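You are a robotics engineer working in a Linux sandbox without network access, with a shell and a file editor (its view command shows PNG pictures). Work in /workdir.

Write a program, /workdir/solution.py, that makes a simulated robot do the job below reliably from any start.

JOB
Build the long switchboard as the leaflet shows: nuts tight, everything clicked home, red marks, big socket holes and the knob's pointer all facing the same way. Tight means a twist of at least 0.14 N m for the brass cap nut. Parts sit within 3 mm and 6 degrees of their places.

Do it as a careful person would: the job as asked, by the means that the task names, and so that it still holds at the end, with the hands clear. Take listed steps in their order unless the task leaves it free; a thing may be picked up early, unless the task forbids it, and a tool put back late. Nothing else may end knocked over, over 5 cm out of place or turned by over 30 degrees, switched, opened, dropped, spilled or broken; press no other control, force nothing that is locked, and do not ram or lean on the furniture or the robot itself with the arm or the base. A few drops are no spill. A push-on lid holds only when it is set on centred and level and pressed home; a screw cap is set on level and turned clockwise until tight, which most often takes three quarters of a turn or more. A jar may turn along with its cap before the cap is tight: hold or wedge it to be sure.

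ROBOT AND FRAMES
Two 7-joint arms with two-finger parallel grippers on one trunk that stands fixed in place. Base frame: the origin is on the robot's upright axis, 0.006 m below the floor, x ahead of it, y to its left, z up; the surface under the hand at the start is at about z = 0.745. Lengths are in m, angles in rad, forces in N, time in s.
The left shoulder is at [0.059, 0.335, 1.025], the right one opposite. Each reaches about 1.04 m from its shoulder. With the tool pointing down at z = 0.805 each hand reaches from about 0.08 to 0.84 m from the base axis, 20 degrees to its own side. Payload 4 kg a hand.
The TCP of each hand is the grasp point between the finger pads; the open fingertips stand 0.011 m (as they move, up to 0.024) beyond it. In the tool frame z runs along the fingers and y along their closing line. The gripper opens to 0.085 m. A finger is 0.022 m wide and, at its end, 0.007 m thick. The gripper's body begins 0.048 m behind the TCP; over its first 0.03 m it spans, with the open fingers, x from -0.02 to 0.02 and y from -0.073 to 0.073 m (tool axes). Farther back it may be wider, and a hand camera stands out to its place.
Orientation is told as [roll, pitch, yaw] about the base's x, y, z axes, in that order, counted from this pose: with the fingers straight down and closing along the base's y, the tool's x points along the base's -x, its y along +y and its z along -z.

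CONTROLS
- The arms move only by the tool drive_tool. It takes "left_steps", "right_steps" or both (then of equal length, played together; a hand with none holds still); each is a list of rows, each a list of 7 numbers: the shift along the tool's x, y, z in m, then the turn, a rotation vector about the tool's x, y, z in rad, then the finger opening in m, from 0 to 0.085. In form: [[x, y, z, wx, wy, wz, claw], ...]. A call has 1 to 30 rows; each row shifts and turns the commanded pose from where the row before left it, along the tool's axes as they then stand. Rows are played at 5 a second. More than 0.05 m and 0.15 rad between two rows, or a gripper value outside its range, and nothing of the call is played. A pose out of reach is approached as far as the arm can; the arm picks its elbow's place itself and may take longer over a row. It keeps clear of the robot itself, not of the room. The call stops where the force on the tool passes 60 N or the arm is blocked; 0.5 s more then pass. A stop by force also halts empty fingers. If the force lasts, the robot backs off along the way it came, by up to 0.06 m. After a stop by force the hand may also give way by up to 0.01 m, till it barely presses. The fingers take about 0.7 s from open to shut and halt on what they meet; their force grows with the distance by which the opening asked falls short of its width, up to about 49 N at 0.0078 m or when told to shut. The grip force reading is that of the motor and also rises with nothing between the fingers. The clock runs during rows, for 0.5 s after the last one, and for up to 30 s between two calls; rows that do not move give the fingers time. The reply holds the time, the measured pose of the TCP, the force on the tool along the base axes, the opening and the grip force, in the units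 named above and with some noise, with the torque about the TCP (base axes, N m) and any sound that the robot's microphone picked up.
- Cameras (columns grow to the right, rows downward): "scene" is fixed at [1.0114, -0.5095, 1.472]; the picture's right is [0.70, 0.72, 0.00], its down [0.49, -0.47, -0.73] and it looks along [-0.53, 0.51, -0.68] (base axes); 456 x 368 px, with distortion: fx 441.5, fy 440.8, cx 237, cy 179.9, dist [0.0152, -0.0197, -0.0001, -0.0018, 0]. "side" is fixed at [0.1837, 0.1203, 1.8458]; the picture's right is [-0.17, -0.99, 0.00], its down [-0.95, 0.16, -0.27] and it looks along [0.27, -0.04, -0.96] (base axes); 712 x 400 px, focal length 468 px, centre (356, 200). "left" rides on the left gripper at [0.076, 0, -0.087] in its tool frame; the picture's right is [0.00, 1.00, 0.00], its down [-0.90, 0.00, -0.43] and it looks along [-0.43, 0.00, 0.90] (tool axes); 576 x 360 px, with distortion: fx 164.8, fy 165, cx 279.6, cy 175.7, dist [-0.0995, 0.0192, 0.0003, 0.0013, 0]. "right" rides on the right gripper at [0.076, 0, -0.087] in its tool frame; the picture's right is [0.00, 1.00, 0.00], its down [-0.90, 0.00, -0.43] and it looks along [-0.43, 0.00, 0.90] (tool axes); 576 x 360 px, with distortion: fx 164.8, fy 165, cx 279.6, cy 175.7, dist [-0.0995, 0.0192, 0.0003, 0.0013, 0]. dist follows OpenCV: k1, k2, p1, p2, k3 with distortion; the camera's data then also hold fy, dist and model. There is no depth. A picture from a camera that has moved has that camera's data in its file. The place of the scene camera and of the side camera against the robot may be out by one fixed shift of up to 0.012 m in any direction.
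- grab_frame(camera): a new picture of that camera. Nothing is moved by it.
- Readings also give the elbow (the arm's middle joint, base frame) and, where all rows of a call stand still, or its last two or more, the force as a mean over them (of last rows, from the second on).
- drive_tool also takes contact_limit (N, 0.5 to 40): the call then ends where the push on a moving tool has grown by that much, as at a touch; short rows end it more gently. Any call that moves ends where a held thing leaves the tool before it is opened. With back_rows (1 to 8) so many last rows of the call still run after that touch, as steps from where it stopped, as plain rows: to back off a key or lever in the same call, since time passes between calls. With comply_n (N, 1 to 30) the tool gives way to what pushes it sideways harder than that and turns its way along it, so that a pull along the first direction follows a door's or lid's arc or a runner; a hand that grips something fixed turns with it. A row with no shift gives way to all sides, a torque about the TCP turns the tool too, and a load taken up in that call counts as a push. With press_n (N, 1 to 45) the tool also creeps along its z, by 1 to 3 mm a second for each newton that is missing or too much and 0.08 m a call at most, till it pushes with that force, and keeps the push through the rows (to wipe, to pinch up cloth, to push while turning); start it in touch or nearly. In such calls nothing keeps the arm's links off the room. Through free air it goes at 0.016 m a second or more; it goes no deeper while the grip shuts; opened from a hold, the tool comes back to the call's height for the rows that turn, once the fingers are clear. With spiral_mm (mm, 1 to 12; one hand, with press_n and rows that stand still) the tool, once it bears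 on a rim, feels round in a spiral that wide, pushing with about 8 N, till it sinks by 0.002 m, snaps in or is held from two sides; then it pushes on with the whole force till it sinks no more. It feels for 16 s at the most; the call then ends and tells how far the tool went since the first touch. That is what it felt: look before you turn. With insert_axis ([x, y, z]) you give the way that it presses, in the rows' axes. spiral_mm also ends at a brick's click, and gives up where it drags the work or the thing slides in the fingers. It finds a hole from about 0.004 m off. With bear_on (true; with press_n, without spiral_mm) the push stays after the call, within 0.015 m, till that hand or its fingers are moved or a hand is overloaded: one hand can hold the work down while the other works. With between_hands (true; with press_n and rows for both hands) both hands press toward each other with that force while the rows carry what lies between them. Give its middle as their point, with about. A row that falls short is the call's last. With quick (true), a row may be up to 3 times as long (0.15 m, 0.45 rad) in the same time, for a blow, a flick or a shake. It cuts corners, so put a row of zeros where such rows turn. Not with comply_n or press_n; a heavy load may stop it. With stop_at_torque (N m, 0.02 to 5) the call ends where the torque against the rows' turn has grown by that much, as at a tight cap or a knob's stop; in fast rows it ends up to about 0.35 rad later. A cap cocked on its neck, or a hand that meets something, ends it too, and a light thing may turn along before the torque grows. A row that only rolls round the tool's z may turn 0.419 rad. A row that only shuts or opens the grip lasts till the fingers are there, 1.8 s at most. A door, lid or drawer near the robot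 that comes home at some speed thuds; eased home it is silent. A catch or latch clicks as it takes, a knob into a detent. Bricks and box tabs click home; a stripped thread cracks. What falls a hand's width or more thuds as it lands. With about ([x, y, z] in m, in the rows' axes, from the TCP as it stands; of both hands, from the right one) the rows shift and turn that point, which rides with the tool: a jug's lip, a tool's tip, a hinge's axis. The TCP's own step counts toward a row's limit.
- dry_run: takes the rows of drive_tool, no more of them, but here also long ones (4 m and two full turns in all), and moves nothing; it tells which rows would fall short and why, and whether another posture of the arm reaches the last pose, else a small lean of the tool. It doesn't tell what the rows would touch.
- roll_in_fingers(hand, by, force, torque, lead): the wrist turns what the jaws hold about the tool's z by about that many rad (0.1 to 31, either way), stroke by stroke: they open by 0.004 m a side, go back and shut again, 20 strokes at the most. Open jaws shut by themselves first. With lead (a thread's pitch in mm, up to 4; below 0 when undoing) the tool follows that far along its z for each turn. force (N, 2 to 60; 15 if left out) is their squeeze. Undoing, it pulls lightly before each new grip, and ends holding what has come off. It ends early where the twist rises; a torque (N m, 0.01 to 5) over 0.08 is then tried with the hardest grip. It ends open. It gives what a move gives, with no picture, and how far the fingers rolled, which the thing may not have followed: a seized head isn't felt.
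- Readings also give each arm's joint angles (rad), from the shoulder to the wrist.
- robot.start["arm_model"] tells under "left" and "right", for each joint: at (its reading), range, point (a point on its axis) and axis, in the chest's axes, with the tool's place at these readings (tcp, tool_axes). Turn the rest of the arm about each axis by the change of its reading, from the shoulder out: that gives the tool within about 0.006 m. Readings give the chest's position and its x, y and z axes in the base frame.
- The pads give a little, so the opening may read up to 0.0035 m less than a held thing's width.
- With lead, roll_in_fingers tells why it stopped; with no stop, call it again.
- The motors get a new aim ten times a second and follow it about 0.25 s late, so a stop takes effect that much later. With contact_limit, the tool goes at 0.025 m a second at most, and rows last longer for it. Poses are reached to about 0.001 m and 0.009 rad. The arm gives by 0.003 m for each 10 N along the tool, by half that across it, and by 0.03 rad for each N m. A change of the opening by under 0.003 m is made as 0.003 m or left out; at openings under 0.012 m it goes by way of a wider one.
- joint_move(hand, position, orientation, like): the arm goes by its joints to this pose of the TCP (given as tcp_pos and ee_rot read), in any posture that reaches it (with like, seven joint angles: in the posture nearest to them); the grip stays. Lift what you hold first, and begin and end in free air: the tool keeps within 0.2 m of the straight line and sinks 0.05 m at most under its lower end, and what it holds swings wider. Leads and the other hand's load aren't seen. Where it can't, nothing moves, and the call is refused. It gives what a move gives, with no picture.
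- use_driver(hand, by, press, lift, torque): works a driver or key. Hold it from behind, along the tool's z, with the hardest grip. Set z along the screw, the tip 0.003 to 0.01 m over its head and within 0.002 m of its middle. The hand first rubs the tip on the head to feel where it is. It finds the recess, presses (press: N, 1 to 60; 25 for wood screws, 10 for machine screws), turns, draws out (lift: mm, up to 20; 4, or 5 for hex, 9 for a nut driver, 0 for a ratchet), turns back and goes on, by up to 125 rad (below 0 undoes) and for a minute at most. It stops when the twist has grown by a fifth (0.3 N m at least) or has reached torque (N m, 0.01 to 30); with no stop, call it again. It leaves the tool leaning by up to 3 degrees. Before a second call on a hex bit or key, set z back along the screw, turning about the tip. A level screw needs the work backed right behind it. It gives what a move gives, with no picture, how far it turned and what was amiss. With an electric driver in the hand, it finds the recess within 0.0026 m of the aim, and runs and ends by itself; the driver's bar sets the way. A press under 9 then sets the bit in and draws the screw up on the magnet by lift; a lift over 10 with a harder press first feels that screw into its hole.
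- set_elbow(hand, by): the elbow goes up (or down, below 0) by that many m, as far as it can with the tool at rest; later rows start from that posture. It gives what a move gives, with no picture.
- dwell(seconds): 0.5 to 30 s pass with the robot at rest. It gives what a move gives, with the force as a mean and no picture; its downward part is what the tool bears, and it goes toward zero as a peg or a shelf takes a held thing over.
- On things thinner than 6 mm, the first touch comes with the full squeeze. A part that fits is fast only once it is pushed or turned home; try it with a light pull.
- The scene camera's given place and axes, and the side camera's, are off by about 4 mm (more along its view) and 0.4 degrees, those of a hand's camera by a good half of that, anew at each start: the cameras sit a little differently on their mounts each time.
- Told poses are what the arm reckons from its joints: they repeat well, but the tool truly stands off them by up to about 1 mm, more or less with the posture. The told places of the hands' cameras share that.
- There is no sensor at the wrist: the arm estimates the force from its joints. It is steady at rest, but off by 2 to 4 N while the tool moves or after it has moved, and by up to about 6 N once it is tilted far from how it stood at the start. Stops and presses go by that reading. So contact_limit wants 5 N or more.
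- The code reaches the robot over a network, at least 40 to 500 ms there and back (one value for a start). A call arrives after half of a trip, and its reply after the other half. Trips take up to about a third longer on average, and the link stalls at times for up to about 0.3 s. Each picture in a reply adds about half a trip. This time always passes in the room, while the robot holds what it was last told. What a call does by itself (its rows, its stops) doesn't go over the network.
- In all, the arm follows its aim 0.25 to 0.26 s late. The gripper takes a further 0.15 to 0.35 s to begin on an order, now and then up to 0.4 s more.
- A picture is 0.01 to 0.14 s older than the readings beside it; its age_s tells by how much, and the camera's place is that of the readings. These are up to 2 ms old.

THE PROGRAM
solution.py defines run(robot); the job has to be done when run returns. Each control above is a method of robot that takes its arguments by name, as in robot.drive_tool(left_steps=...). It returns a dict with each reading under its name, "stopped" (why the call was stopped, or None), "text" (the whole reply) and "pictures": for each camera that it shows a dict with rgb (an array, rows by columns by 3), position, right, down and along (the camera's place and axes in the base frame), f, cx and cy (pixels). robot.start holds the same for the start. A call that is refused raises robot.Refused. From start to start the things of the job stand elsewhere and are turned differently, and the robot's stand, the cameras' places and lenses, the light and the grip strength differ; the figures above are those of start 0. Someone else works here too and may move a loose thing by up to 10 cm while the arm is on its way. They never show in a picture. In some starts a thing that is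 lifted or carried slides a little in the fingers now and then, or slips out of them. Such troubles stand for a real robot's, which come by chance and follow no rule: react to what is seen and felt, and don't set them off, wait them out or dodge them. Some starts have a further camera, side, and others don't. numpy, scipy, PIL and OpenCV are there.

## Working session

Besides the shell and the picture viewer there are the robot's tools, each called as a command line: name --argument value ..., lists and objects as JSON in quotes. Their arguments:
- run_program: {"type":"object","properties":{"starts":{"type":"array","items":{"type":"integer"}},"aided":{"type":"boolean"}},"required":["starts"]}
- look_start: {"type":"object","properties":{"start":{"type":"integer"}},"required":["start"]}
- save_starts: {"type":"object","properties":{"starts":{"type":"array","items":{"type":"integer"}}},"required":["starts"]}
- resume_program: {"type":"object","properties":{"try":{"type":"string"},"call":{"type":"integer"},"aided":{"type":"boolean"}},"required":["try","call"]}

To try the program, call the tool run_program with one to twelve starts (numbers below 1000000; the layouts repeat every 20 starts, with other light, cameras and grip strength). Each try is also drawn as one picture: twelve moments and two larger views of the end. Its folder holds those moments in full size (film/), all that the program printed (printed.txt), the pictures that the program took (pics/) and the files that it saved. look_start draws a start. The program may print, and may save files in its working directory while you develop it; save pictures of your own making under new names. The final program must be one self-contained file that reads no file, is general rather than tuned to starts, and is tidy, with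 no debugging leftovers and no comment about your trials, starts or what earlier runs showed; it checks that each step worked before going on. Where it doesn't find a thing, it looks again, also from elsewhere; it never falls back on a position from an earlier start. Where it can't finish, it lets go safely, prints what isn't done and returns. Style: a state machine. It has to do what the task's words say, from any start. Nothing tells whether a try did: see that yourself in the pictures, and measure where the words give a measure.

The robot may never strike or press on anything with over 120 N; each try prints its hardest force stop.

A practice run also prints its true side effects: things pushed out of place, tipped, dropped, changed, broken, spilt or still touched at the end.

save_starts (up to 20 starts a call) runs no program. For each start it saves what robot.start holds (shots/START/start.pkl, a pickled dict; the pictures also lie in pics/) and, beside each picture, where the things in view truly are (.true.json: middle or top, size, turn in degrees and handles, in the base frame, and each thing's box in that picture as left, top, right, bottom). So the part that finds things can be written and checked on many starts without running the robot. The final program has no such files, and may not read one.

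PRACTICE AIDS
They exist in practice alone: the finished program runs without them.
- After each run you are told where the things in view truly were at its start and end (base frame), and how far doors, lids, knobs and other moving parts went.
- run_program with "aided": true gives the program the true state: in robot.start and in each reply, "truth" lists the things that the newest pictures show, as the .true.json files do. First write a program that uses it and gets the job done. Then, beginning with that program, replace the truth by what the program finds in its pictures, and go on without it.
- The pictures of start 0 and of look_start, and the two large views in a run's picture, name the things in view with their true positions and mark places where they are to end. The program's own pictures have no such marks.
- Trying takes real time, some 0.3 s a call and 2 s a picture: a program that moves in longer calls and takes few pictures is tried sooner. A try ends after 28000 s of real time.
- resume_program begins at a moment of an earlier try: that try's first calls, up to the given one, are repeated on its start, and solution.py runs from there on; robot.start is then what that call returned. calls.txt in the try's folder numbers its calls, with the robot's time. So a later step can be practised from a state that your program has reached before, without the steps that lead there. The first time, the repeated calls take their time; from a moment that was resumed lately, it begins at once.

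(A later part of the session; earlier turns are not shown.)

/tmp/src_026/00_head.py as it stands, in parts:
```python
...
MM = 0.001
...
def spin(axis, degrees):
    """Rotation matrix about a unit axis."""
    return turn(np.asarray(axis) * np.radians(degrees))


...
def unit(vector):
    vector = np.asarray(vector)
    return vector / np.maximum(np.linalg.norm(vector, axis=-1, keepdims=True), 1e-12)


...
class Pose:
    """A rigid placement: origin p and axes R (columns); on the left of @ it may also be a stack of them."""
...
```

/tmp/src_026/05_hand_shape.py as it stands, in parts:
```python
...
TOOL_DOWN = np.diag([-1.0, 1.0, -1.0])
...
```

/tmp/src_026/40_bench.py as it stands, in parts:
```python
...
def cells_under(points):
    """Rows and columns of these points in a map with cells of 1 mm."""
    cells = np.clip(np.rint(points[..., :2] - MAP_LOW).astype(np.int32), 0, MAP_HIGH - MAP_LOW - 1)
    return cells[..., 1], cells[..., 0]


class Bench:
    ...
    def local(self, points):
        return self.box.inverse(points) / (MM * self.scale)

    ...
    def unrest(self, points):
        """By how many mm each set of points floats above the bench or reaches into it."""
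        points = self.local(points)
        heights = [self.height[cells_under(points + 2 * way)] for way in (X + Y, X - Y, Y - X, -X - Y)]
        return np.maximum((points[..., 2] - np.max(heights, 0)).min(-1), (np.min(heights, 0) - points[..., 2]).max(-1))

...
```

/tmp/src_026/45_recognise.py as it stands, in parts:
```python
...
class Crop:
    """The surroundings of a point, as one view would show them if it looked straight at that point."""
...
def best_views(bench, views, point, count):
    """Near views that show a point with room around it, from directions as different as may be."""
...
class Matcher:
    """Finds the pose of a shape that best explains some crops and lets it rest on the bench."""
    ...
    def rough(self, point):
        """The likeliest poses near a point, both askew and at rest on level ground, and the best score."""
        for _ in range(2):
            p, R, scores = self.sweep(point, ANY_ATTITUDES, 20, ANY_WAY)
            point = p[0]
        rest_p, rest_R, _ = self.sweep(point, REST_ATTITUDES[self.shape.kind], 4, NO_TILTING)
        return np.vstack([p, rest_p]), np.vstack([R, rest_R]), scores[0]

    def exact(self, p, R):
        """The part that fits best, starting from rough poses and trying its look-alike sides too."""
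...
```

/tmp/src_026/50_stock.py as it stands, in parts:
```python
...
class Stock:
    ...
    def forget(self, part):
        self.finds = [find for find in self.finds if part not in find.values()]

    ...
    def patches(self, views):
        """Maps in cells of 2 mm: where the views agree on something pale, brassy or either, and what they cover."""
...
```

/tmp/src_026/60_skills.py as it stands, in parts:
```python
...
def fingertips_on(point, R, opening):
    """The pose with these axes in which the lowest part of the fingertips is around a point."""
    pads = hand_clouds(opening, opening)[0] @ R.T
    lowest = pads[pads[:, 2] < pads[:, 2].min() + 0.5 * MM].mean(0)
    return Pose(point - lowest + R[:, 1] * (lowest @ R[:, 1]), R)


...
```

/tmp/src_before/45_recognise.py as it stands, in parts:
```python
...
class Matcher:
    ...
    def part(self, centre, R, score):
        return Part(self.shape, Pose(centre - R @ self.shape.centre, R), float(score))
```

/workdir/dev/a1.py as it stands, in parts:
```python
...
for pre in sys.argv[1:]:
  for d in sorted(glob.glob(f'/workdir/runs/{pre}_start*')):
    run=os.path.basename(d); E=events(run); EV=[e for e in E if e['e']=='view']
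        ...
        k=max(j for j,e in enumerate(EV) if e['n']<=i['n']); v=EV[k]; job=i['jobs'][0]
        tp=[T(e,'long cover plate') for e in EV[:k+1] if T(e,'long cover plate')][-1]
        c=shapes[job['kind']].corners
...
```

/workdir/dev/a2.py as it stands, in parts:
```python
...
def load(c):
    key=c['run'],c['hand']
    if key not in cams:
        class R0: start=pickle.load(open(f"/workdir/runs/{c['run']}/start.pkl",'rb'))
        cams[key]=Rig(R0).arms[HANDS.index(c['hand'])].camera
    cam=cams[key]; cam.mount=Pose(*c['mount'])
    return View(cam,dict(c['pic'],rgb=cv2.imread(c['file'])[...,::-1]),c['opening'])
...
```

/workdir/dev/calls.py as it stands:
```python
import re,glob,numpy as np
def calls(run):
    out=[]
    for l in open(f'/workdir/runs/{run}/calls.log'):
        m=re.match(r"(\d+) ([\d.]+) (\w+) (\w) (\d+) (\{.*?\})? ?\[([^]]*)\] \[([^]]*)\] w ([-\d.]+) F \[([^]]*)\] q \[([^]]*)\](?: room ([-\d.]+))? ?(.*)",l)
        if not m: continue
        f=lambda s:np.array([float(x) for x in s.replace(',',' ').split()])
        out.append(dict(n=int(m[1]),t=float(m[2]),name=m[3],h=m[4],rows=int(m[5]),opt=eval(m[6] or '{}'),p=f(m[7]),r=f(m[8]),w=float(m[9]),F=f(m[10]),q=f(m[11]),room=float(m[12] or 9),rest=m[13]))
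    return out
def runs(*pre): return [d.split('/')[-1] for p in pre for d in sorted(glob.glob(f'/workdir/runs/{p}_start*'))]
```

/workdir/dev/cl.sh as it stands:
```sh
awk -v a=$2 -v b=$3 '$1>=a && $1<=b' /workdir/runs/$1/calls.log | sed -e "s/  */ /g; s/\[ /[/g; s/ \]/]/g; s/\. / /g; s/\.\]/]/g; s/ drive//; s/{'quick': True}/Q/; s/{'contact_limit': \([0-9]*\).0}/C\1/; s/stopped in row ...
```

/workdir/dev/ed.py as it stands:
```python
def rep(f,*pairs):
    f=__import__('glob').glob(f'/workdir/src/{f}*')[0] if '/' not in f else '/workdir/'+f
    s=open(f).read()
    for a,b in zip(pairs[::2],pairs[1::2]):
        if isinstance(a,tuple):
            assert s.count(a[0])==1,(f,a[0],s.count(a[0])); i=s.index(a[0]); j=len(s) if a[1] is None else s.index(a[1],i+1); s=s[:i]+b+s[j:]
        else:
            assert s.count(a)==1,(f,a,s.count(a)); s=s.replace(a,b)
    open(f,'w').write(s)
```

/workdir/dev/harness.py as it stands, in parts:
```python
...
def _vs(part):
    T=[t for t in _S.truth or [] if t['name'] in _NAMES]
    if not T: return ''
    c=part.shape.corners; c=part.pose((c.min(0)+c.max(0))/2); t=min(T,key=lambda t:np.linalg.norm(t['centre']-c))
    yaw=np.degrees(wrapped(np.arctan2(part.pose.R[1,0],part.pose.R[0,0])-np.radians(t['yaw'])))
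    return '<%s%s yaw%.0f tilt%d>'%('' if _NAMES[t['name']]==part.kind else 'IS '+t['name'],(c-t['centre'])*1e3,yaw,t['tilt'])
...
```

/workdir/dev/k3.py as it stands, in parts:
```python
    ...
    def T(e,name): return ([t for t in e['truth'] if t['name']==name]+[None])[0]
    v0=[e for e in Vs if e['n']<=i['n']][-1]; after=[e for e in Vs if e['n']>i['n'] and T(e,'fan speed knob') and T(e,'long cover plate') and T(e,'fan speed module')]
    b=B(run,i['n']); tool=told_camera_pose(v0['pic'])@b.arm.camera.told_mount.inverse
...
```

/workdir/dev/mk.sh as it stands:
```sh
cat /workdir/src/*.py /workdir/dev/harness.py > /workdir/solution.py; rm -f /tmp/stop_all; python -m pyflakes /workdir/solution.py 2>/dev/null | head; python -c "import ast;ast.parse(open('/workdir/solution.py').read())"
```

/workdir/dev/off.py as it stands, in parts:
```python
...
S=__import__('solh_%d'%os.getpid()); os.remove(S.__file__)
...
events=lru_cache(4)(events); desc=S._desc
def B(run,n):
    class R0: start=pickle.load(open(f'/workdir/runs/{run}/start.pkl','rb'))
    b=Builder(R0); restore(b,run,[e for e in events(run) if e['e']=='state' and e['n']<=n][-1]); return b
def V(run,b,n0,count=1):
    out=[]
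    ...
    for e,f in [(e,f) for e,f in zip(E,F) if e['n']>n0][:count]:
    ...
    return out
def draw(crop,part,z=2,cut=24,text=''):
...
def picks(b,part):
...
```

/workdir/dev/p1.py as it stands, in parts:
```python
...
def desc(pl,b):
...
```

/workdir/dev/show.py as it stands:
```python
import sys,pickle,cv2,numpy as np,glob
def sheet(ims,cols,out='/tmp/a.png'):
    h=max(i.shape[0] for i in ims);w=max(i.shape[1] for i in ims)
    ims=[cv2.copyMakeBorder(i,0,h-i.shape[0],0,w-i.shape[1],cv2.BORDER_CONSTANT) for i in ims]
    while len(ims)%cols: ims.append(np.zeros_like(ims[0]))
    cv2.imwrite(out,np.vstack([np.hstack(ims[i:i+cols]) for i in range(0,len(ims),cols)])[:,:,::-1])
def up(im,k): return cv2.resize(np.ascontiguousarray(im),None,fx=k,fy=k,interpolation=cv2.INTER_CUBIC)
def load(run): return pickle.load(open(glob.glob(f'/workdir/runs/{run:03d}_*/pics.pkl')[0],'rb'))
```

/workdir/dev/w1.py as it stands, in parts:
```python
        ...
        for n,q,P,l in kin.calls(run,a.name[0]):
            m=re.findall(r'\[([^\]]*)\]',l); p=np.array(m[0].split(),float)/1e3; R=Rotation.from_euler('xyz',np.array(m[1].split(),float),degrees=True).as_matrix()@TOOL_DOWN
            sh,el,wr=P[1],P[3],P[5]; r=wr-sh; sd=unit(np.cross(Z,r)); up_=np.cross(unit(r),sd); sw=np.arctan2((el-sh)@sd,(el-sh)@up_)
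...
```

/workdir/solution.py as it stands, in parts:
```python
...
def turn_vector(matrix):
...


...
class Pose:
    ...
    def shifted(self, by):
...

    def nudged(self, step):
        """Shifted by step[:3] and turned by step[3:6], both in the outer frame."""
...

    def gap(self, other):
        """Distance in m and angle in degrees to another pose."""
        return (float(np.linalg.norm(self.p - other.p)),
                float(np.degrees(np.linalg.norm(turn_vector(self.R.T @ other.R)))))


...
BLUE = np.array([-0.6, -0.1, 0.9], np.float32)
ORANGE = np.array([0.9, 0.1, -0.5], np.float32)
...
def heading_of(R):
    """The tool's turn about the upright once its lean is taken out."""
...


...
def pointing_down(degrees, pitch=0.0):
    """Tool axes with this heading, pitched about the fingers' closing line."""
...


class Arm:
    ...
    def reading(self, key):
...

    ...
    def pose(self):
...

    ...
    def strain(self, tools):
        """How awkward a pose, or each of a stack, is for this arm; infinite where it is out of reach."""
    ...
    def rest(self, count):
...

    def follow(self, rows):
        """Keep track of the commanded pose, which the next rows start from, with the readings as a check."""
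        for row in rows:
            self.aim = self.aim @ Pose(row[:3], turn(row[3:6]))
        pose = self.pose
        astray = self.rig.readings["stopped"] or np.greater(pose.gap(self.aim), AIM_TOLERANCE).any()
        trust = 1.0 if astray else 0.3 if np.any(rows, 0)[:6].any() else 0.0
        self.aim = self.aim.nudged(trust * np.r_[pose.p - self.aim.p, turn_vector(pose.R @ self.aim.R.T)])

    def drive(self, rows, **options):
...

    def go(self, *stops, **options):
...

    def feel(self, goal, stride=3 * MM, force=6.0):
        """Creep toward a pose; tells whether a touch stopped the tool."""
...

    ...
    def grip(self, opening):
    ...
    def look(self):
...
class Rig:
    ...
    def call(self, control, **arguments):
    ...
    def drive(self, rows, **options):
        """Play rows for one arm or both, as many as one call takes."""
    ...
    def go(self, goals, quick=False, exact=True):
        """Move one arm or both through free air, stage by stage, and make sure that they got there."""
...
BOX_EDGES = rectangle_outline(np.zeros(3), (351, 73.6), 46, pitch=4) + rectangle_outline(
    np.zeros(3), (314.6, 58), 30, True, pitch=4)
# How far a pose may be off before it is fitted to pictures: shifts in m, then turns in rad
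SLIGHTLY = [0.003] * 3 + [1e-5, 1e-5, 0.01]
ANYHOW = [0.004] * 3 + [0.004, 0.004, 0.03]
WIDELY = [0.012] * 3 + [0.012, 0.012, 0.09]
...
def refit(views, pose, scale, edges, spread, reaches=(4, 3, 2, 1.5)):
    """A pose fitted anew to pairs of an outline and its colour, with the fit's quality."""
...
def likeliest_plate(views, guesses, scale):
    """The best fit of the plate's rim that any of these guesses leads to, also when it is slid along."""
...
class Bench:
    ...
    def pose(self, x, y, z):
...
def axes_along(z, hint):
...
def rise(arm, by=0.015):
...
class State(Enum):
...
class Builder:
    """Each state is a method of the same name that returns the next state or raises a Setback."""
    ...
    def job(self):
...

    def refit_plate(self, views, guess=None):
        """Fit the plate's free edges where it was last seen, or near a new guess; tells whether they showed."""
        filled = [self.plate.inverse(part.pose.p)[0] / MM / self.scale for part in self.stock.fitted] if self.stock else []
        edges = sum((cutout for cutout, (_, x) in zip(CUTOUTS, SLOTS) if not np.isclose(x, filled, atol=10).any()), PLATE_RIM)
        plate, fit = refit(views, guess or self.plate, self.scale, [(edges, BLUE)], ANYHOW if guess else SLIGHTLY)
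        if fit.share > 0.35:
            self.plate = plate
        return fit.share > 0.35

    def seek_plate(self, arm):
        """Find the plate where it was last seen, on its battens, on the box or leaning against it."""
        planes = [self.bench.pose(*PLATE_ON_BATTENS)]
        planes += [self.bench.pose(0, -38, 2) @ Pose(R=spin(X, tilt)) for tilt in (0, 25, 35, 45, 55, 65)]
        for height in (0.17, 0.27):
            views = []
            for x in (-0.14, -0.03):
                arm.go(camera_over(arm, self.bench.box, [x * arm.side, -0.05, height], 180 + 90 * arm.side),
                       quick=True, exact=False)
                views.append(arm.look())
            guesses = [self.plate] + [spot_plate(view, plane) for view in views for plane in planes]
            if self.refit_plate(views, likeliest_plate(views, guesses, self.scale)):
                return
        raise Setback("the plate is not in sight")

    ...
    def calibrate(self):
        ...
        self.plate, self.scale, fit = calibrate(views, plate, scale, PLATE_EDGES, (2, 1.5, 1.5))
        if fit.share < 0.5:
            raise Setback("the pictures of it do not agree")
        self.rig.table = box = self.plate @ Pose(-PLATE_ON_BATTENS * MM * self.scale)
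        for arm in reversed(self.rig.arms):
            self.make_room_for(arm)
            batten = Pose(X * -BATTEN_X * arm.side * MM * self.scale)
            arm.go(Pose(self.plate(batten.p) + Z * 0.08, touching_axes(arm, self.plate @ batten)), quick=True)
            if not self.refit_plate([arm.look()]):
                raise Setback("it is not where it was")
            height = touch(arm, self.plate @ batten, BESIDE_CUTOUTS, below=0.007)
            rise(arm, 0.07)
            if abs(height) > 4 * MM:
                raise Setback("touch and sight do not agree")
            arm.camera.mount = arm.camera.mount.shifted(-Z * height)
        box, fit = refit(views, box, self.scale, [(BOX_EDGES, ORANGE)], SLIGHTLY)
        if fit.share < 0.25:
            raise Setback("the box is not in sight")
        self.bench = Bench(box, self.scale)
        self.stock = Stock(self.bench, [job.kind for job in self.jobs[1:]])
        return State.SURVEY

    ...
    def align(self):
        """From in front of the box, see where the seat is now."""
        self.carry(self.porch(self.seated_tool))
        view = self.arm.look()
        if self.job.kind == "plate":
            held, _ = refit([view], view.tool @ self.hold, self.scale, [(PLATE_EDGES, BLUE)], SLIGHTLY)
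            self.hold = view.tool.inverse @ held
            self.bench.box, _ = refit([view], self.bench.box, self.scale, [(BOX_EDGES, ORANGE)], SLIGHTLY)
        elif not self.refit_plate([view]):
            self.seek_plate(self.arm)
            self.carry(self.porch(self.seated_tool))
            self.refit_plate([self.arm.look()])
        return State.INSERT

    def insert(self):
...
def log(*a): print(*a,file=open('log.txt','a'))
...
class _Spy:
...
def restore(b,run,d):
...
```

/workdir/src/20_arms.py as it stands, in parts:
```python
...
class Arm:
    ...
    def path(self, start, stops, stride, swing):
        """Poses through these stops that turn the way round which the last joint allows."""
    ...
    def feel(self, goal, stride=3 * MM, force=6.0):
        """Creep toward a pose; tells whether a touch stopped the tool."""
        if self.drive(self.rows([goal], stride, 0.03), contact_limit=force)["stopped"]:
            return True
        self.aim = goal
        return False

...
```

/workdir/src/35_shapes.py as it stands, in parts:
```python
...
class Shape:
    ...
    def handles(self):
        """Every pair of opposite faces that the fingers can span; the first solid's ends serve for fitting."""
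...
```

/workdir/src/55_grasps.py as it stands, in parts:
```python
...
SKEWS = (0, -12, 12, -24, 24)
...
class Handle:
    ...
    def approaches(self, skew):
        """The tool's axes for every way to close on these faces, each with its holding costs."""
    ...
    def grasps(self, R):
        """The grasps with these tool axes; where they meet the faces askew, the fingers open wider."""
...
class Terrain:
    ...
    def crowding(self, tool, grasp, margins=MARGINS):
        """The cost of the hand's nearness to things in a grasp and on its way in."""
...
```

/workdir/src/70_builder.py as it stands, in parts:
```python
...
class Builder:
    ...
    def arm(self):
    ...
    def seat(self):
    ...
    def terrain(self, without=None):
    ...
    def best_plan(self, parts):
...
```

```bash
cd /workdir/dev && cat > k5.py <<'EOF'
from off import *
from calls import calls
for pre in sys.argv[1:]:
  for d in sorted(glob.glob(f'/workdir/runs/{pre}_start*')):
    run=os.path.basename(d); E=events(run)
    st=[e for e in E if e['e']=='state']; k=[j for j,e in enumerate(st) if e['state']=='FASTEN' and e['jobs'][0]['kind']=='knob']
    if not k: continue
    i,nx=st[k[-1]],st[k[-1]+1]; Vs=[e for e in E if e['e']=='view' and e['truth']]
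    def T(e,name): return ([t for t in e['truth'] if t['name']==name]+[None])[0]
    a=[e for e in Vs if e['n']>i['n'] and T(e,'fan speed knob') and T(e,'long cover plate')]
    if not a: continue
    a=a[-1]; b=B(run,i['n']); kn=T(a,'fan speed knob')
    L=[l for l in open(d+'/calls.log') if i['n']<int(l.split()[0])<=nx['n']]
    num=lambda l:[np.array(x.replace(',',' ').split(),float) for x in re.findall(r'\[([^\]]*)\]',l)]
    t=[num(l) for l in L if 'contact_limit' in l][0]; p=[num(l) for l in L if 'press_n' in l][-1]
    out=unit((b.seat.p-b.arm.shoulder)*[1,1,0]); ax=np.array([out,np.cross(Z,out)]).T
    def tip(x):
        P=Pose(x[0]*MM,Rotation.from_euler('xyz',x[1],degrees=True).as_matrix()@TOOL_DOWN); return (P.p-fingertips_on(np.zeros(3),P.R,0).p-kn['centre'])@ax*1e3
    print(run[1:3]+'/'+run[9:],'FINAL %+.0f'%(kn['yaw']-T(a,'long cover plate')['yaw']),'touch',tip(t),'moved',tip(p)-tip(t),'dyaw %.1f'%(p[1][2]-t[1][2]),'F',p[2]@ax,'pitch %.0f'%t[1][1],'x.out %.1f'%(spin(Z,t[1][2])[:,0]@out))
EOF
python k5.py 025 028
```

```text
25/41 FINAL +0 touch [-0.7  1. ] moved [ 0.3 -1.1] dyaw 0.1 F [-6.7 -0.9] pitch -12 x.out -0.0
25/43 FINAL -1 touch [-0.3 -0.3] moved [ 0.5 -1.2] dyaw 0.2 F [-6.7 -1.3] pitch -12 x.out 0.0
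25/45 FINAL +0 touch [-0.6 -0.6] moved [-0.1 -0.6] dyaw 0.2 F [-2.3 -3.3] pitch -12 x.out 0.0
25/47 FINAL +1 touch [5.7 0.6] moved [ 0.1 -1. ] dyaw 0.3 F [-0.1 -0.8] pitch -12 x.out 0.0
25/48 FINAL -2 touch [ 0.4 -0.5] moved [-0.1 -0.3] dyaw 0.1 F [-1.8 -1.8] pitch 12 x.out -0.1
25/49 FINAL -1 touch [-0.4 -0.3] moved [ 0.3 -1.1] dyaw 0.1 F [-4.3 -2.2] pitch -12 x.out -0.1
25/50 FINAL +0 touch [ 1.3 -1.1] moved [ 0.4 -1.1] dyaw 0.4 F [-1.3  1.3] pitch 12 x.out -0.2
25/53 FINAL +1 touch [1.1 0.1] moved [ 0.1 -0.5] dyaw 0.2 F [-3.7 -1.4] pitch -12 x.out -0.0
25/54 FINAL +0 touch [ 0.6 -0.2] moved [ 0.1 -0.6] dyaw 0.2 F [-2.9  2.6] pitch -12 x.out -0.1
25/55 FINAL +1 touch [ 3.9 -1.8] moved [ 0.1 -0.7] dyaw 0.3 F [-4.2  1.8] pitch -12 x.out -0.1
25/57 FINAL -1 touch [1.1 0.4] moved [ 0.3 -1.1] dyaw 0.2 F [-2.  -0.4] pitch -12 x.out 0.0
25/59 FINAL +0 touch [ 0.8 -0.2] moved [ 0.2 -1. ] dyaw 0.3 F [-3.9 -0. ] pitch -12 x.out -0.0
28/1 FINAL +4 touch [ 1.1 -0.5] moved [-0.1 -0.2] dyaw 0.2 F [-2.  -2.5] pitch -12 x.out -0.0
28/11 FINAL -3 touch [1.6 0.5] moved [ 0.1 -1.2] dyaw 0.3 F [-5.5  0.5] pitch -12 x.out 0.1
28/12 FINAL +0 touch [ 0.7 -0.4] moved [ 0.4 -1.2] dyaw 0.2 F [-2.7 -0.1] pitch -12 x.out -0.0
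28/2 FINAL +0 touch [-1.4 -0.5] moved [-0.3 -0.3] dyaw 0.2 F [-5.3  0.1] pitch -12 x.out -0.0
28/3 FINAL -6 touch [0.4 0.7] moved [0.1 1.1] dyaw -0.2 F [-3.  -1.6] pitch -12 x.out 0.0
28/6 FINAL -1 touch [0.6 0.2] moved [-0.1 -1.4] dyaw 0.2 F [0.3 1.6] pitch -12 x.out -0.0
28/8 FINAL +0 touch [1.6 0.5] moved [ 0.1 -0.8] dyaw 1.1 F [2.7 0.4] pitch -25 x.out 0.1
28/9 FINAL +0 touch [ 0.5 -0. ] moved [ 0.7 -0.9] dyaw 0.3 F [-4.5  1.4] pitch -12 x.out -0.1
```

```bash
cd /workdir && cat > /tmp/e.py <<'EOF'
import sys; sys.path.insert(0,'/workdir/dev')
from ed import rep
rep('30', 'SLIGHTLY = [0.003] * 3 + [1e-5, 1e-5, 0.01]\n', 'SIDEWAYS = [0.003, 0.003, 1e-6, 1e-6, 1e-6, 0.01]\nSLIGHTLY = [0.003] * 3 + [1e-6, 1e-6, 0.01]\n')
rep('00', '''    def gap(self, other):''', '''    def toward(self, other, share):
        return self.nudged(share * np.r_[other.p - self.p, turn_vector(other.R @ self.R.T)])

    def gap(self, other):''')
rep('20', "self.aim = self.aim.nudged(trust * np.r_[pose.p - self.aim.p, turn_vector(pose.R @ self.aim.R.T)])", "self.aim = self.aim.toward(pose, trust)")
rep('70', ('    def refit_plate(', '        filled = '), '''    def plate_in(self, views, guess, spread):
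        """The plate's pose near a guess, by those of its edges that are still free, or None."""
''', '''refit(views, guess or self.plate, self.scale, [(edges, BLUE)], ANYHOW if guess else SLIGHTLY)
        if fit.share > 0.35:
            self.plate = plate
        return fit.share > 0.35
''', '''refit(views, guess, self.scale, [(edges, BLUE)], spread)
        return plate if fit.share > 0.35 else None
''', '''            if self.refit_plate(views, likeliest_plate(views, guesses, self.scale)):
                return
''', '''            if plate := self.plate_in(views, likeliest_plate(views, guesses, self.scale), ANYHOW):
                return self.note_plate(plate)
''', '''    def seek_plate(''', '''    def note_plate(self, plate):
        """Once it is on the box, the plate tells where the whole kit has slid to."""
        self.plate, box = plate, self.bench.box
        if self.job.kind != "plate":
            self.bench.box = Pose([*plate.p[:2], box.p[2]], axes_along(box.R[:, 2], plate.R[:, 1]))

    def seek_plate(''',
'''            if not self.refit_plate([arm.look()]):
''', '''            self.plate = self.plate_in([arm.look()], self.plate, SLIGHTLY)
            if not self.plate:
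''',
('[(BOX_EDGES, ORANGE)], SLIGHTLY)\n        elif', '        return State.INSERT'), '''[(BOX_EDGES, ORANGE)], SIDEWAYS)
            return State.INSERT
        plate = self.plate_in([view], self.plate, SIDEWAYS)
        if plate and plate.gap(self.plate)[0] < 3.5 * MM:
            self.note_plate(self.plate.toward(plate, 0.6))
        else:
            self.seek_plate(self.arm)
''')
EOF
python /tmp/e.py && grep -n refit_plate src/*.py; echo '{"drop":{}}' > dev/cfg.json; cat > dev/x3.py <<'EOF'

def run(robot):
    global _S
    _S=_Spy(robot); src='028_start3'
    try:
        _S.start=_pk.load(open(f'/workdir/runs/{src}/start.pkl','rb')); b=Builder(_S); _S.b=b; b.rig.call('dwell',seconds=0.5)
        d=min([e for e in events(src) if e['e']=='state'],key=lambda e:abs(e['t']-robot.start['time_s'])); restore(b,src,d)
        for a in b.rig.arms: a.aim=a.pose
        a=b.arm; seat=b.plate@Pose(np.array([123.75,0,22])*MM*b.scale)
        def tr(tag):
            a.look(); log(tag,[(t['name'][-5:],np.array(t['centre'])*1e3,t['yaw']) for t in _S.truth if t['name'] in('fan speed knob','long cover plate')],'T',a.reading('torque').tolist(),'F',a.reading('ft_force'),'yaw %.1f'%np.degrees(heading_of(a.pose.R)))
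        rise(a,.02); a.grip(.037); T=fingertips_on(seat.p-Z*9*MM,seat.R@pointing_down(180),.025)
        if not np.isfinite(a.strain(T)): T=fingertips_on(seat.p-Z*9*MM,seat.R@pointing_down(0),.025)
        a.go(T.shifted(Z*.03)); tr('before'); a.feel(T); a.grip(0); tr('grip')
        for k in range(4):
            r=a.drive([[0,0,0,0,0,-0.02,0]]*2+a.rest(2),stop_at_torque=0.4); tr('turn %s'%r['stopped'])
        a.grip(.037); tr('open'); rise(a,.03); tr('up')
    except Exception: log(_tb.format_exc())
EOF
sh dev/mk.sh; cat dev/x3.py >> solution.py; grep -n "^112[0-9]" runs/028_start3/calls.txt | cut -c1-100 | head -8;  sh dev/cl.sh 028_start3 1110 1124
```

```text
1120:1120 2006.9 s drive_tool
1121:1121 2008.2 s drive_tool
1122:1122 2009.4 s drive_tool
1123:1123 2010.5 s drive_tool
1124:1124 2012.3 s drive_tool
1125:1125 2015.4 s drive_tool
1126:1126 2019.2 s drive_tool
1127:1127 2020.6 s drive_tool
1110 1986.7 l 4 [499.6 -63.8 875.4] [-0.3 -0.1 -168.8] w 0.0239 F [-0.5, -0.2, 0.7] room 0.78 
1111 1987.8 l 2 [499.6 -64.3 855.8] [-0.3 -0.1 -168.8] w 0.0239 F [-0.3, 0.5, 0.4] room 0.78 
1112 1989.8 l 7 C6 [499.7 -64.2 845.1] [-0.2 -0.1 -168.8] w 0.0239 F [0.2, 1.0, 1.8] room 0.78 TOUCH
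1113 1994.6 l 5 {'press_n': 9, 'spiral_mm': 3} [498.9 -65.8 834.9] [-0.1 -0.1 -169.1] w 0.0239 F [0.6, -0.8, 0.9] room 0.79 sank
1114 1996.3 l 3 [499 -65.9 834.9] [-0.1 -0.1 -169.1] w 0.0348 F [0.3, -1.0, 0.1] room 0.79 
1115 1997.5 l 2 [500.9 -64.9 835] [-0.1 -0.1 -169.1] w 0.0348 F [-0.6, -0.1, -0.3] room 0.79 
1116 1998.6 l 2 [500.4 -64.7 859.7] [0 -0.1 -169.1] w 0.0348 F [-0.1, -0.5, -1.0] room 0.78 
1117 2000.5 l 3 [500.4 -64.6 859.6] [-0.1 -0.1 -169.1] w 0.0 F [0.0, -0.5, -1.0] room 0.78 
1118 2002.9 l 8 [500 -64.6 861.3] [0.1 -12 -129.9] w 0.0 F [-0.4, -0.7, -0.4] room 0.76 
1119 2005.1 l 8 C6 [500.2 -65.3 848.9] [0.1 -12 -130] w 0.0 F [-0.1, -0.4, 1.2] room 0.77 TOUCH
1120 2006.9 l 5 {'press_n': 25} [500.3 -64.8 846.6] [1.1 -11.8 -130.2] w 0.0 F [-3.3, 0.9, 24.8] room 0.77 snap 
1121 2008.2 l 3 [500 -64.9 847.2] [0.2 -11.9 -130.1] w 0.0 F [0.9, -0.9, 4.8] room 0.77 
1122 2009.4 l 2 [499.6 -64.8 859.8] [-0.1 -11.9 -130] w 0.0 F [-0.2, -0.3, -0.2] room 0.76 
1123 2010.5 l 2 [499.6 -64.6 862.5] [0.4 -12.1 -130.1] w 0.0 F [0.2, -0.9, 0.1] room 0.76 
1124 2012.3 l 2 [500 -64.1 905.6] [0.4 -12 -130.1] w 0.0 F [0.3, -0.3, -1.5] room 0.75 
```

resume_program --try "028_start3" --call 1123 --aided true

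```text
start 3: the program ran to its end; ended at 2036 s after 20 calls; force stops 0; side effects: none; picture: runs/029_start3/film.png
truly, at the start (base frame, m): long cover plate middle [0.393, 0.05, 0.771], turned -88.0 degrees; brass cap nut middle [0.302, -0.331, 0.752], turned 56.0 degrees; brass cap nut middle [0.365, -0.302, 0.763], turned -136.0 degrees; clip-in socket middle [0.504, -0.166, 0.768], turned -88.0 degrees; clip-in socket middle [0.587, -0.341, 0.761], turned 104.0 degrees; clip-in switch middle [0.485, 0.421, 0.769], turned -88.0 degrees; clip-in switch middle [0.528, 0.386, 0.768], turned -109.0 degrees; clip-in switch middle [0.578, 0.296, 0.754], turned 27.0 degrees; clip-in switch middle [0.49, 0.267, 0.769], turned -88.0 degrees; clip-in switch middle [0.565, 0.483, 0.756], turned -14.0 degrees; fuse holder middle [0.504, 0.513, 0.755], turned -166.0 degrees; pilot lamp module middle [0.297, 0.22, 0.756], turned 162.0 degrees; fan speed module middle [0.416, -0.368, 0.761], turned -2.0 degrees; fuse carrier middle [0.29, -0.034, 0.752], turned 144.0 degrees; fan speed knob middle [0.421, -0.3, 0.764], turned -63.0 degrees; long varnished back box middle [0.497, 0.053, 0.784], turned -88.0 degrees
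truly, at the end (base frame, m): long cover plate middle [0.497, 0.053, 0.801], turned -88.0 degrees; brass cap nut middle [0.492, 0.208, 0.809], turned 147.0 degrees; brass cap nut middle [0.503, -0.102, 0.809], turned -98.0 degrees; clip-in socket middle [0.499, -0.001, 0.797], turned -88.0 degrees; clip-in socket middle [0.496, 0.085, 0.797], turned -88.0 degrees; clip-in switch middle [0.5, -0.033, 0.798], turned -88.0 degrees; clip-in switch middle [0.497, 0.053, 0.798], turned -88.0 degrees; clip-in switch middle [0.498, 0.031, 0.798], turned -88.0 degrees; clip-in switch middle [0.495, 0.117, 0.798], turned -88.0 degrees; clip-in switch middle [0.494, 0.138, 0.798], turned -88.0 degrees; fuse holder middle [0.492, 0.181, 0.797], turned 92.0 degrees; pilot lamp module middle [0.493, 0.16, 0.798], turned -88.0 degrees; fan speed module middle [0.501, -0.065, 0.803], turned -88.0 degrees; fuse carrier middle [0.29, -0.034, 0.752], turned 144.0 degrees; fan speed knob middle [0.501, -0.065, 0.815], turned -85.0 degrees; long varnished back box middle [0.497, 0.053, 0.784], turned -88.0 degrees
```

```bash
cd /workdir && cat runs/029*/log.txt | sed 's/array//g; s/  */ /g'
```

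```text
before [('plate', ([496., 53., 801.]), -88.0), (' knob', ([500., -65., 815.]), -94.0)] T [0.09, -0.04, -0.03] F [-0.6 -0.2 -0.9] yaw 91.9
grip [('plate', ([497., 53., 801.]), -88.0), (' knob', ([501., -65., 815.]), -94.0)] T [-0.07, 0.04, 0.03] F [-1.6 0.6 1.1] yaw 91.9
turn None [('plate', ([497., 53., 801.]), -88.0), (' knob', ([501., -65., 815.]), -91.0)] T [0.09, 0.14, 0.0] F [-0.3 -0.6 -1.2] yaw 94.3
turn None [('plate', ([497., 53., 801.]), -88.0), (' knob', ([501., -65., 815.]), -89.0)] T [-0.01, 0.1, -0.01] F [-0.1 0.4 -0.7] yaw 96.8
turn None [('plate', ([497., 53., 801.]), -88.0), (' knob', ([501., -65., 815.]), -87.0)] T [0.14, 0.02, -0.01] F [-0.1 -0.2 -0.5] yaw 98.9
turn None [('plate', ([497., 53., 801.]), -88.0), (' knob', ([501., -65., 815.]), -85.0)] T [0.19, 0.03, -0.02] F [-0.3 -1. 0. ] yaw 101.2
open [('plate', ([497., 53., 801.]), -88.0), (' knob', ([501., -65., 815.]), -85.0)] T [0.2, 0.03, 0.0] F [-0.1 -1. 0.1] yaw 101.2
up [('plate', ([497., 53., 801.]), -88.0), (' knob', ([501., -65., 815.]), -85.0)] T [0.29, -0.1, -0.06] F [-0.9 -0.6 0.1] yaw 101.2
```

```bash
cd /workdir; cd dev; cat > /tmp/v.py <<'EOF'
import sys; sys.path.insert(0,'/workdir/dev')
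from off import *
rows=[]
for run,n,pt in (('028_start6',328,[0.531, 0.017, 0.778]),('028_start1',800,[0.491, 0.039, 0.762]),('028_start12',593,[0.556, 0.066, 0.813])):
    b=B(run,n); vs=V(run,b,n,3); pt=np.array(pt)
    if run[-1]=='6': more=best_views(b.bench,V(run,b,339,18),pt,4); print(len(best_views(b.bench,vs,pt,4)),len(more),b.bench.local(b.plan.part.centre),b.bench.local(pt),[t for t in vs[0].truth if 'socket' in t['name']][-1]['tilt'])
    else: more=V(run,b,519 if n==800 else 804,3)
    ims=[draw(Crop(b.bench,v,pt),None,cut=16) for v in (vs+more)[:5]]; ims+=[ims[0]*0]*(5-len(ims)); rows.append(np.hstack(ims))
cv2.imwrite('/tmp/a.png',np.vstack(rows)[...,::-1])
EOF
python /tmp/v.py
```

```text
2 4 [ 55.  -42.6 -38.1] [ 58.2 -51.8 -23.7] 79
```

View /tmp/a.png

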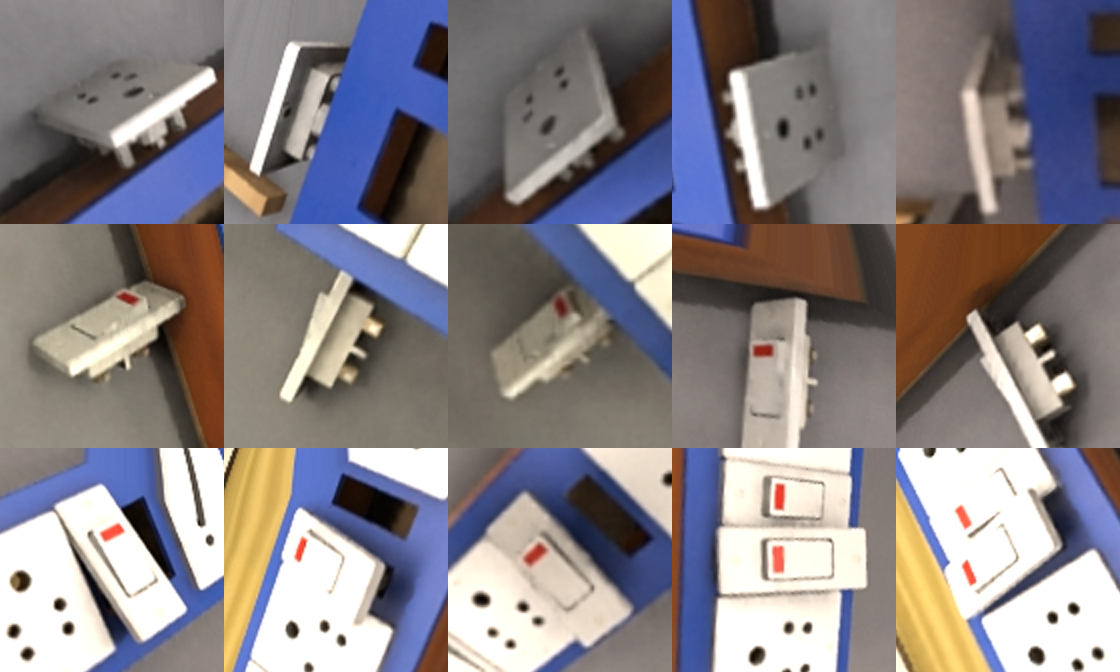

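```bash
cd /workdir/dev; cat > /tmp/v.py <<'EOF'
import sys; sys.path.insert(0,'/workdir/dev')
from off import *
def rd(b,vs,pt,kind):
    vs=best_views(b.bench,vs,pt,4)
    if len(vs)<2: print('  few views'); return
    m=Matcher(b.bench,[Crop(b.bench,v,pt,b.stock.fitted) for v in vs],b.stock.shapes[kind]); p,R,s=m.rough(pt); part=m.exact(p,R)
    S._S=type('x',(),dict(truth=vs[0].truth)); print('  ',len(vs),'rough %.0f exact %.0f t%.0f'%(s,part.score,part.pose.tilt),S._vs(part),'unrest %.1f'%b.bench.unrest(part.pose(part.shape.cloud))); return part
run='028_start6'; b=B(run,328); vs=V(run,b,328,3); pt=np.array([0.531, 0.017, 0.778]); sv=V(run,b,339,18)
rd(b,vs,b.plan.part.centre,'socket'); part=rd(b,vs,pt,'socket'); rd(b,sv,pt,'socket')
pale,br,ei,cov,pts=b.stock.patches(sv); r,c=cells_under(b.bench.local(pt)); print(pale[r//2-12:r//2+8,c//2-14:c//2+14].sum(1),ei[r//2-12:r//2+8,c//2-14:c//2+14].sum(1))
picks(b,part)
try: print(desc(b.best_plan([part]),b.bench))
except Setback as e: print(e)
run='028_start1'
for n in (519,800):
    b=B(run,n); vs=V(run,b,n,3); t=[t for t in vs[0].truth if t['name']=='clip-in switch' and t['centre'][2]<.77 and abs(t['centre'][1]-.04)<.03][0]; pt=np.array(t['centre']); print(b.bench.local(pt),b.bench.local(b.plan.part.centre),t['tilt'],b.bench.local(b.plate.p))
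    if n==800: b.note_plate(b.plate)
    rd(b,vs,b.plan.part.centre,'switch'); part=rd(b,vs,pt,'switch'); picks(b,part)
    try: print(desc(b.best_plan([part]),b.bench))
    except Setback as e: print(e)
EOF
python /tmp/v.py
```

```text
   2 rough 168 exact 288 t59 <[-5.8  6.2 -4. ] yaw7 tilt79> unrest 2.2
   2 rough 317 exact 430 t65 <[-5.   3.8 -1.1] yaw6 tilt79> unrest 0.5
   4 rough 225 exact 218 t133 <[-14.1   0.2   5.3] yaw13 tilt79> unrest 3.4
[ 0  0  1  4  7 18  5  0  0  0  0  0  0  0  0  0  0  0  0  0] [0 0 0 0 0 0 0 0 0 0 0 0 0 0 0 0 0 0 0 0]
 w43 l 11/60:2+0 11/68:2+0 16/52:2+0 22/45:2+0 29/38:3+1
 w43 r 11/60:2+0 11/68:2+0 16/52:2+0 22/45:3+0 21/83:2+1
[ 54. -58. -19.] t65 sc430 r set c18 w43 gap5 off0 d4 th45 lean 22/45 -> [ 300. -125.] t0
[  7.1 -71.4 -36.3] [ 22.3 -73.4 -38.6] 70 [-0.5 -2.1  3. ]
   3 rough 416 exact 574 t53 <[-1.9 -1.4  3.6] yaw147 tilt70> unrest 0.2
   3 rough 416 exact 750 t60 <[-1.1 -0.1  1.1] yaw-0 tilt70> unrest 0.8
there is no way to take it
[  6.5 -56.7 -36.3] [  4.1 -64.3 -36.2] 70 [-1.7  5.6  3.2]
   3 rough 398 exact 653 t70 <[-1.7 -1.9 -0.4] yaw-1 tilt70> unrest -0.2
   3 rough 373 exact 652 t70 <[-1.9 -1.9 -0.4] yaw-0 tilt70> unrest -0.4
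there is no way to take it
```

```bash
cd /workdir/dev; cat > /tmp/v.py <<'EOF'
import sys; sys.path.insert(0,'/workdir/dev')
from off import *
run='028_start1'; n=800; b=B(run,n); b.note_plate(b.plate); vs=V(run,b,n,3); pt=np.array([0.491, 0.039, 0.762])
m=Matcher(b.bench,[Crop(b.bench,v,pt,b.stock.fitted) for v in vs],b.stock.shapes['switch']); p,R,s=m.rough(pt); part=m.exact(p,R)
b.stock.forget(b.plan.part); te=b.terrain(part)
try: print(desc(b.best_plan([part]),b.bench))
except Setback as e: print(e)
print([round(h.width*1e3) for h in part.shape.handles])
h=part.shape.handles[-1]
for sk in SKEWS:
    o=[(round(180-(part.pose@g.tool).tilt),round(g.cost),te.crowding(part.pose@g.tool,g)) for R,_ in h.approaches(sk) for g in h.grasps(R) if (part.pose@g.tool).tilt>140]
    print(sk,len(h.approaches(sk)),sorted(o,key=lambda x:x[1]+x[2])[:3])
print([ (len(a),a.sum()) for p,a in h.faces],len(h.in_the_way),h.centre*1e3)
EOF
python /tmp/v.py
```

```text
[  6. -65. -35.] t70 sc652 r set c48 w22 gap3 off-6 d0 th90 lean 20/20 -> [ 296. -128.] t70
[53, 21, 32, 11, 22]
0 96 [(20, 15, 3.0), (20, 15, 3.0), (20, 12, 7.0)]
-12 96 [(8, 19, 0), (8, 13, 7.0), (11, 18, 3.0)]
12 96 [(8, 19, 0), (8, 13, 7.0), (11, 18, 3.0)]
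-24 96 [(35, 20, 1.0), (35, 23, 1.0), (35, 17, 7.0)]
24 96 [(35, 20, 1.0), (35, 23, 1.0), (35, 17, 7.0)]
[(378, np.float64(338.0)), (131, np.float64(92.00000000000001))] 0 [ 0.  -0.  -9.1]
```

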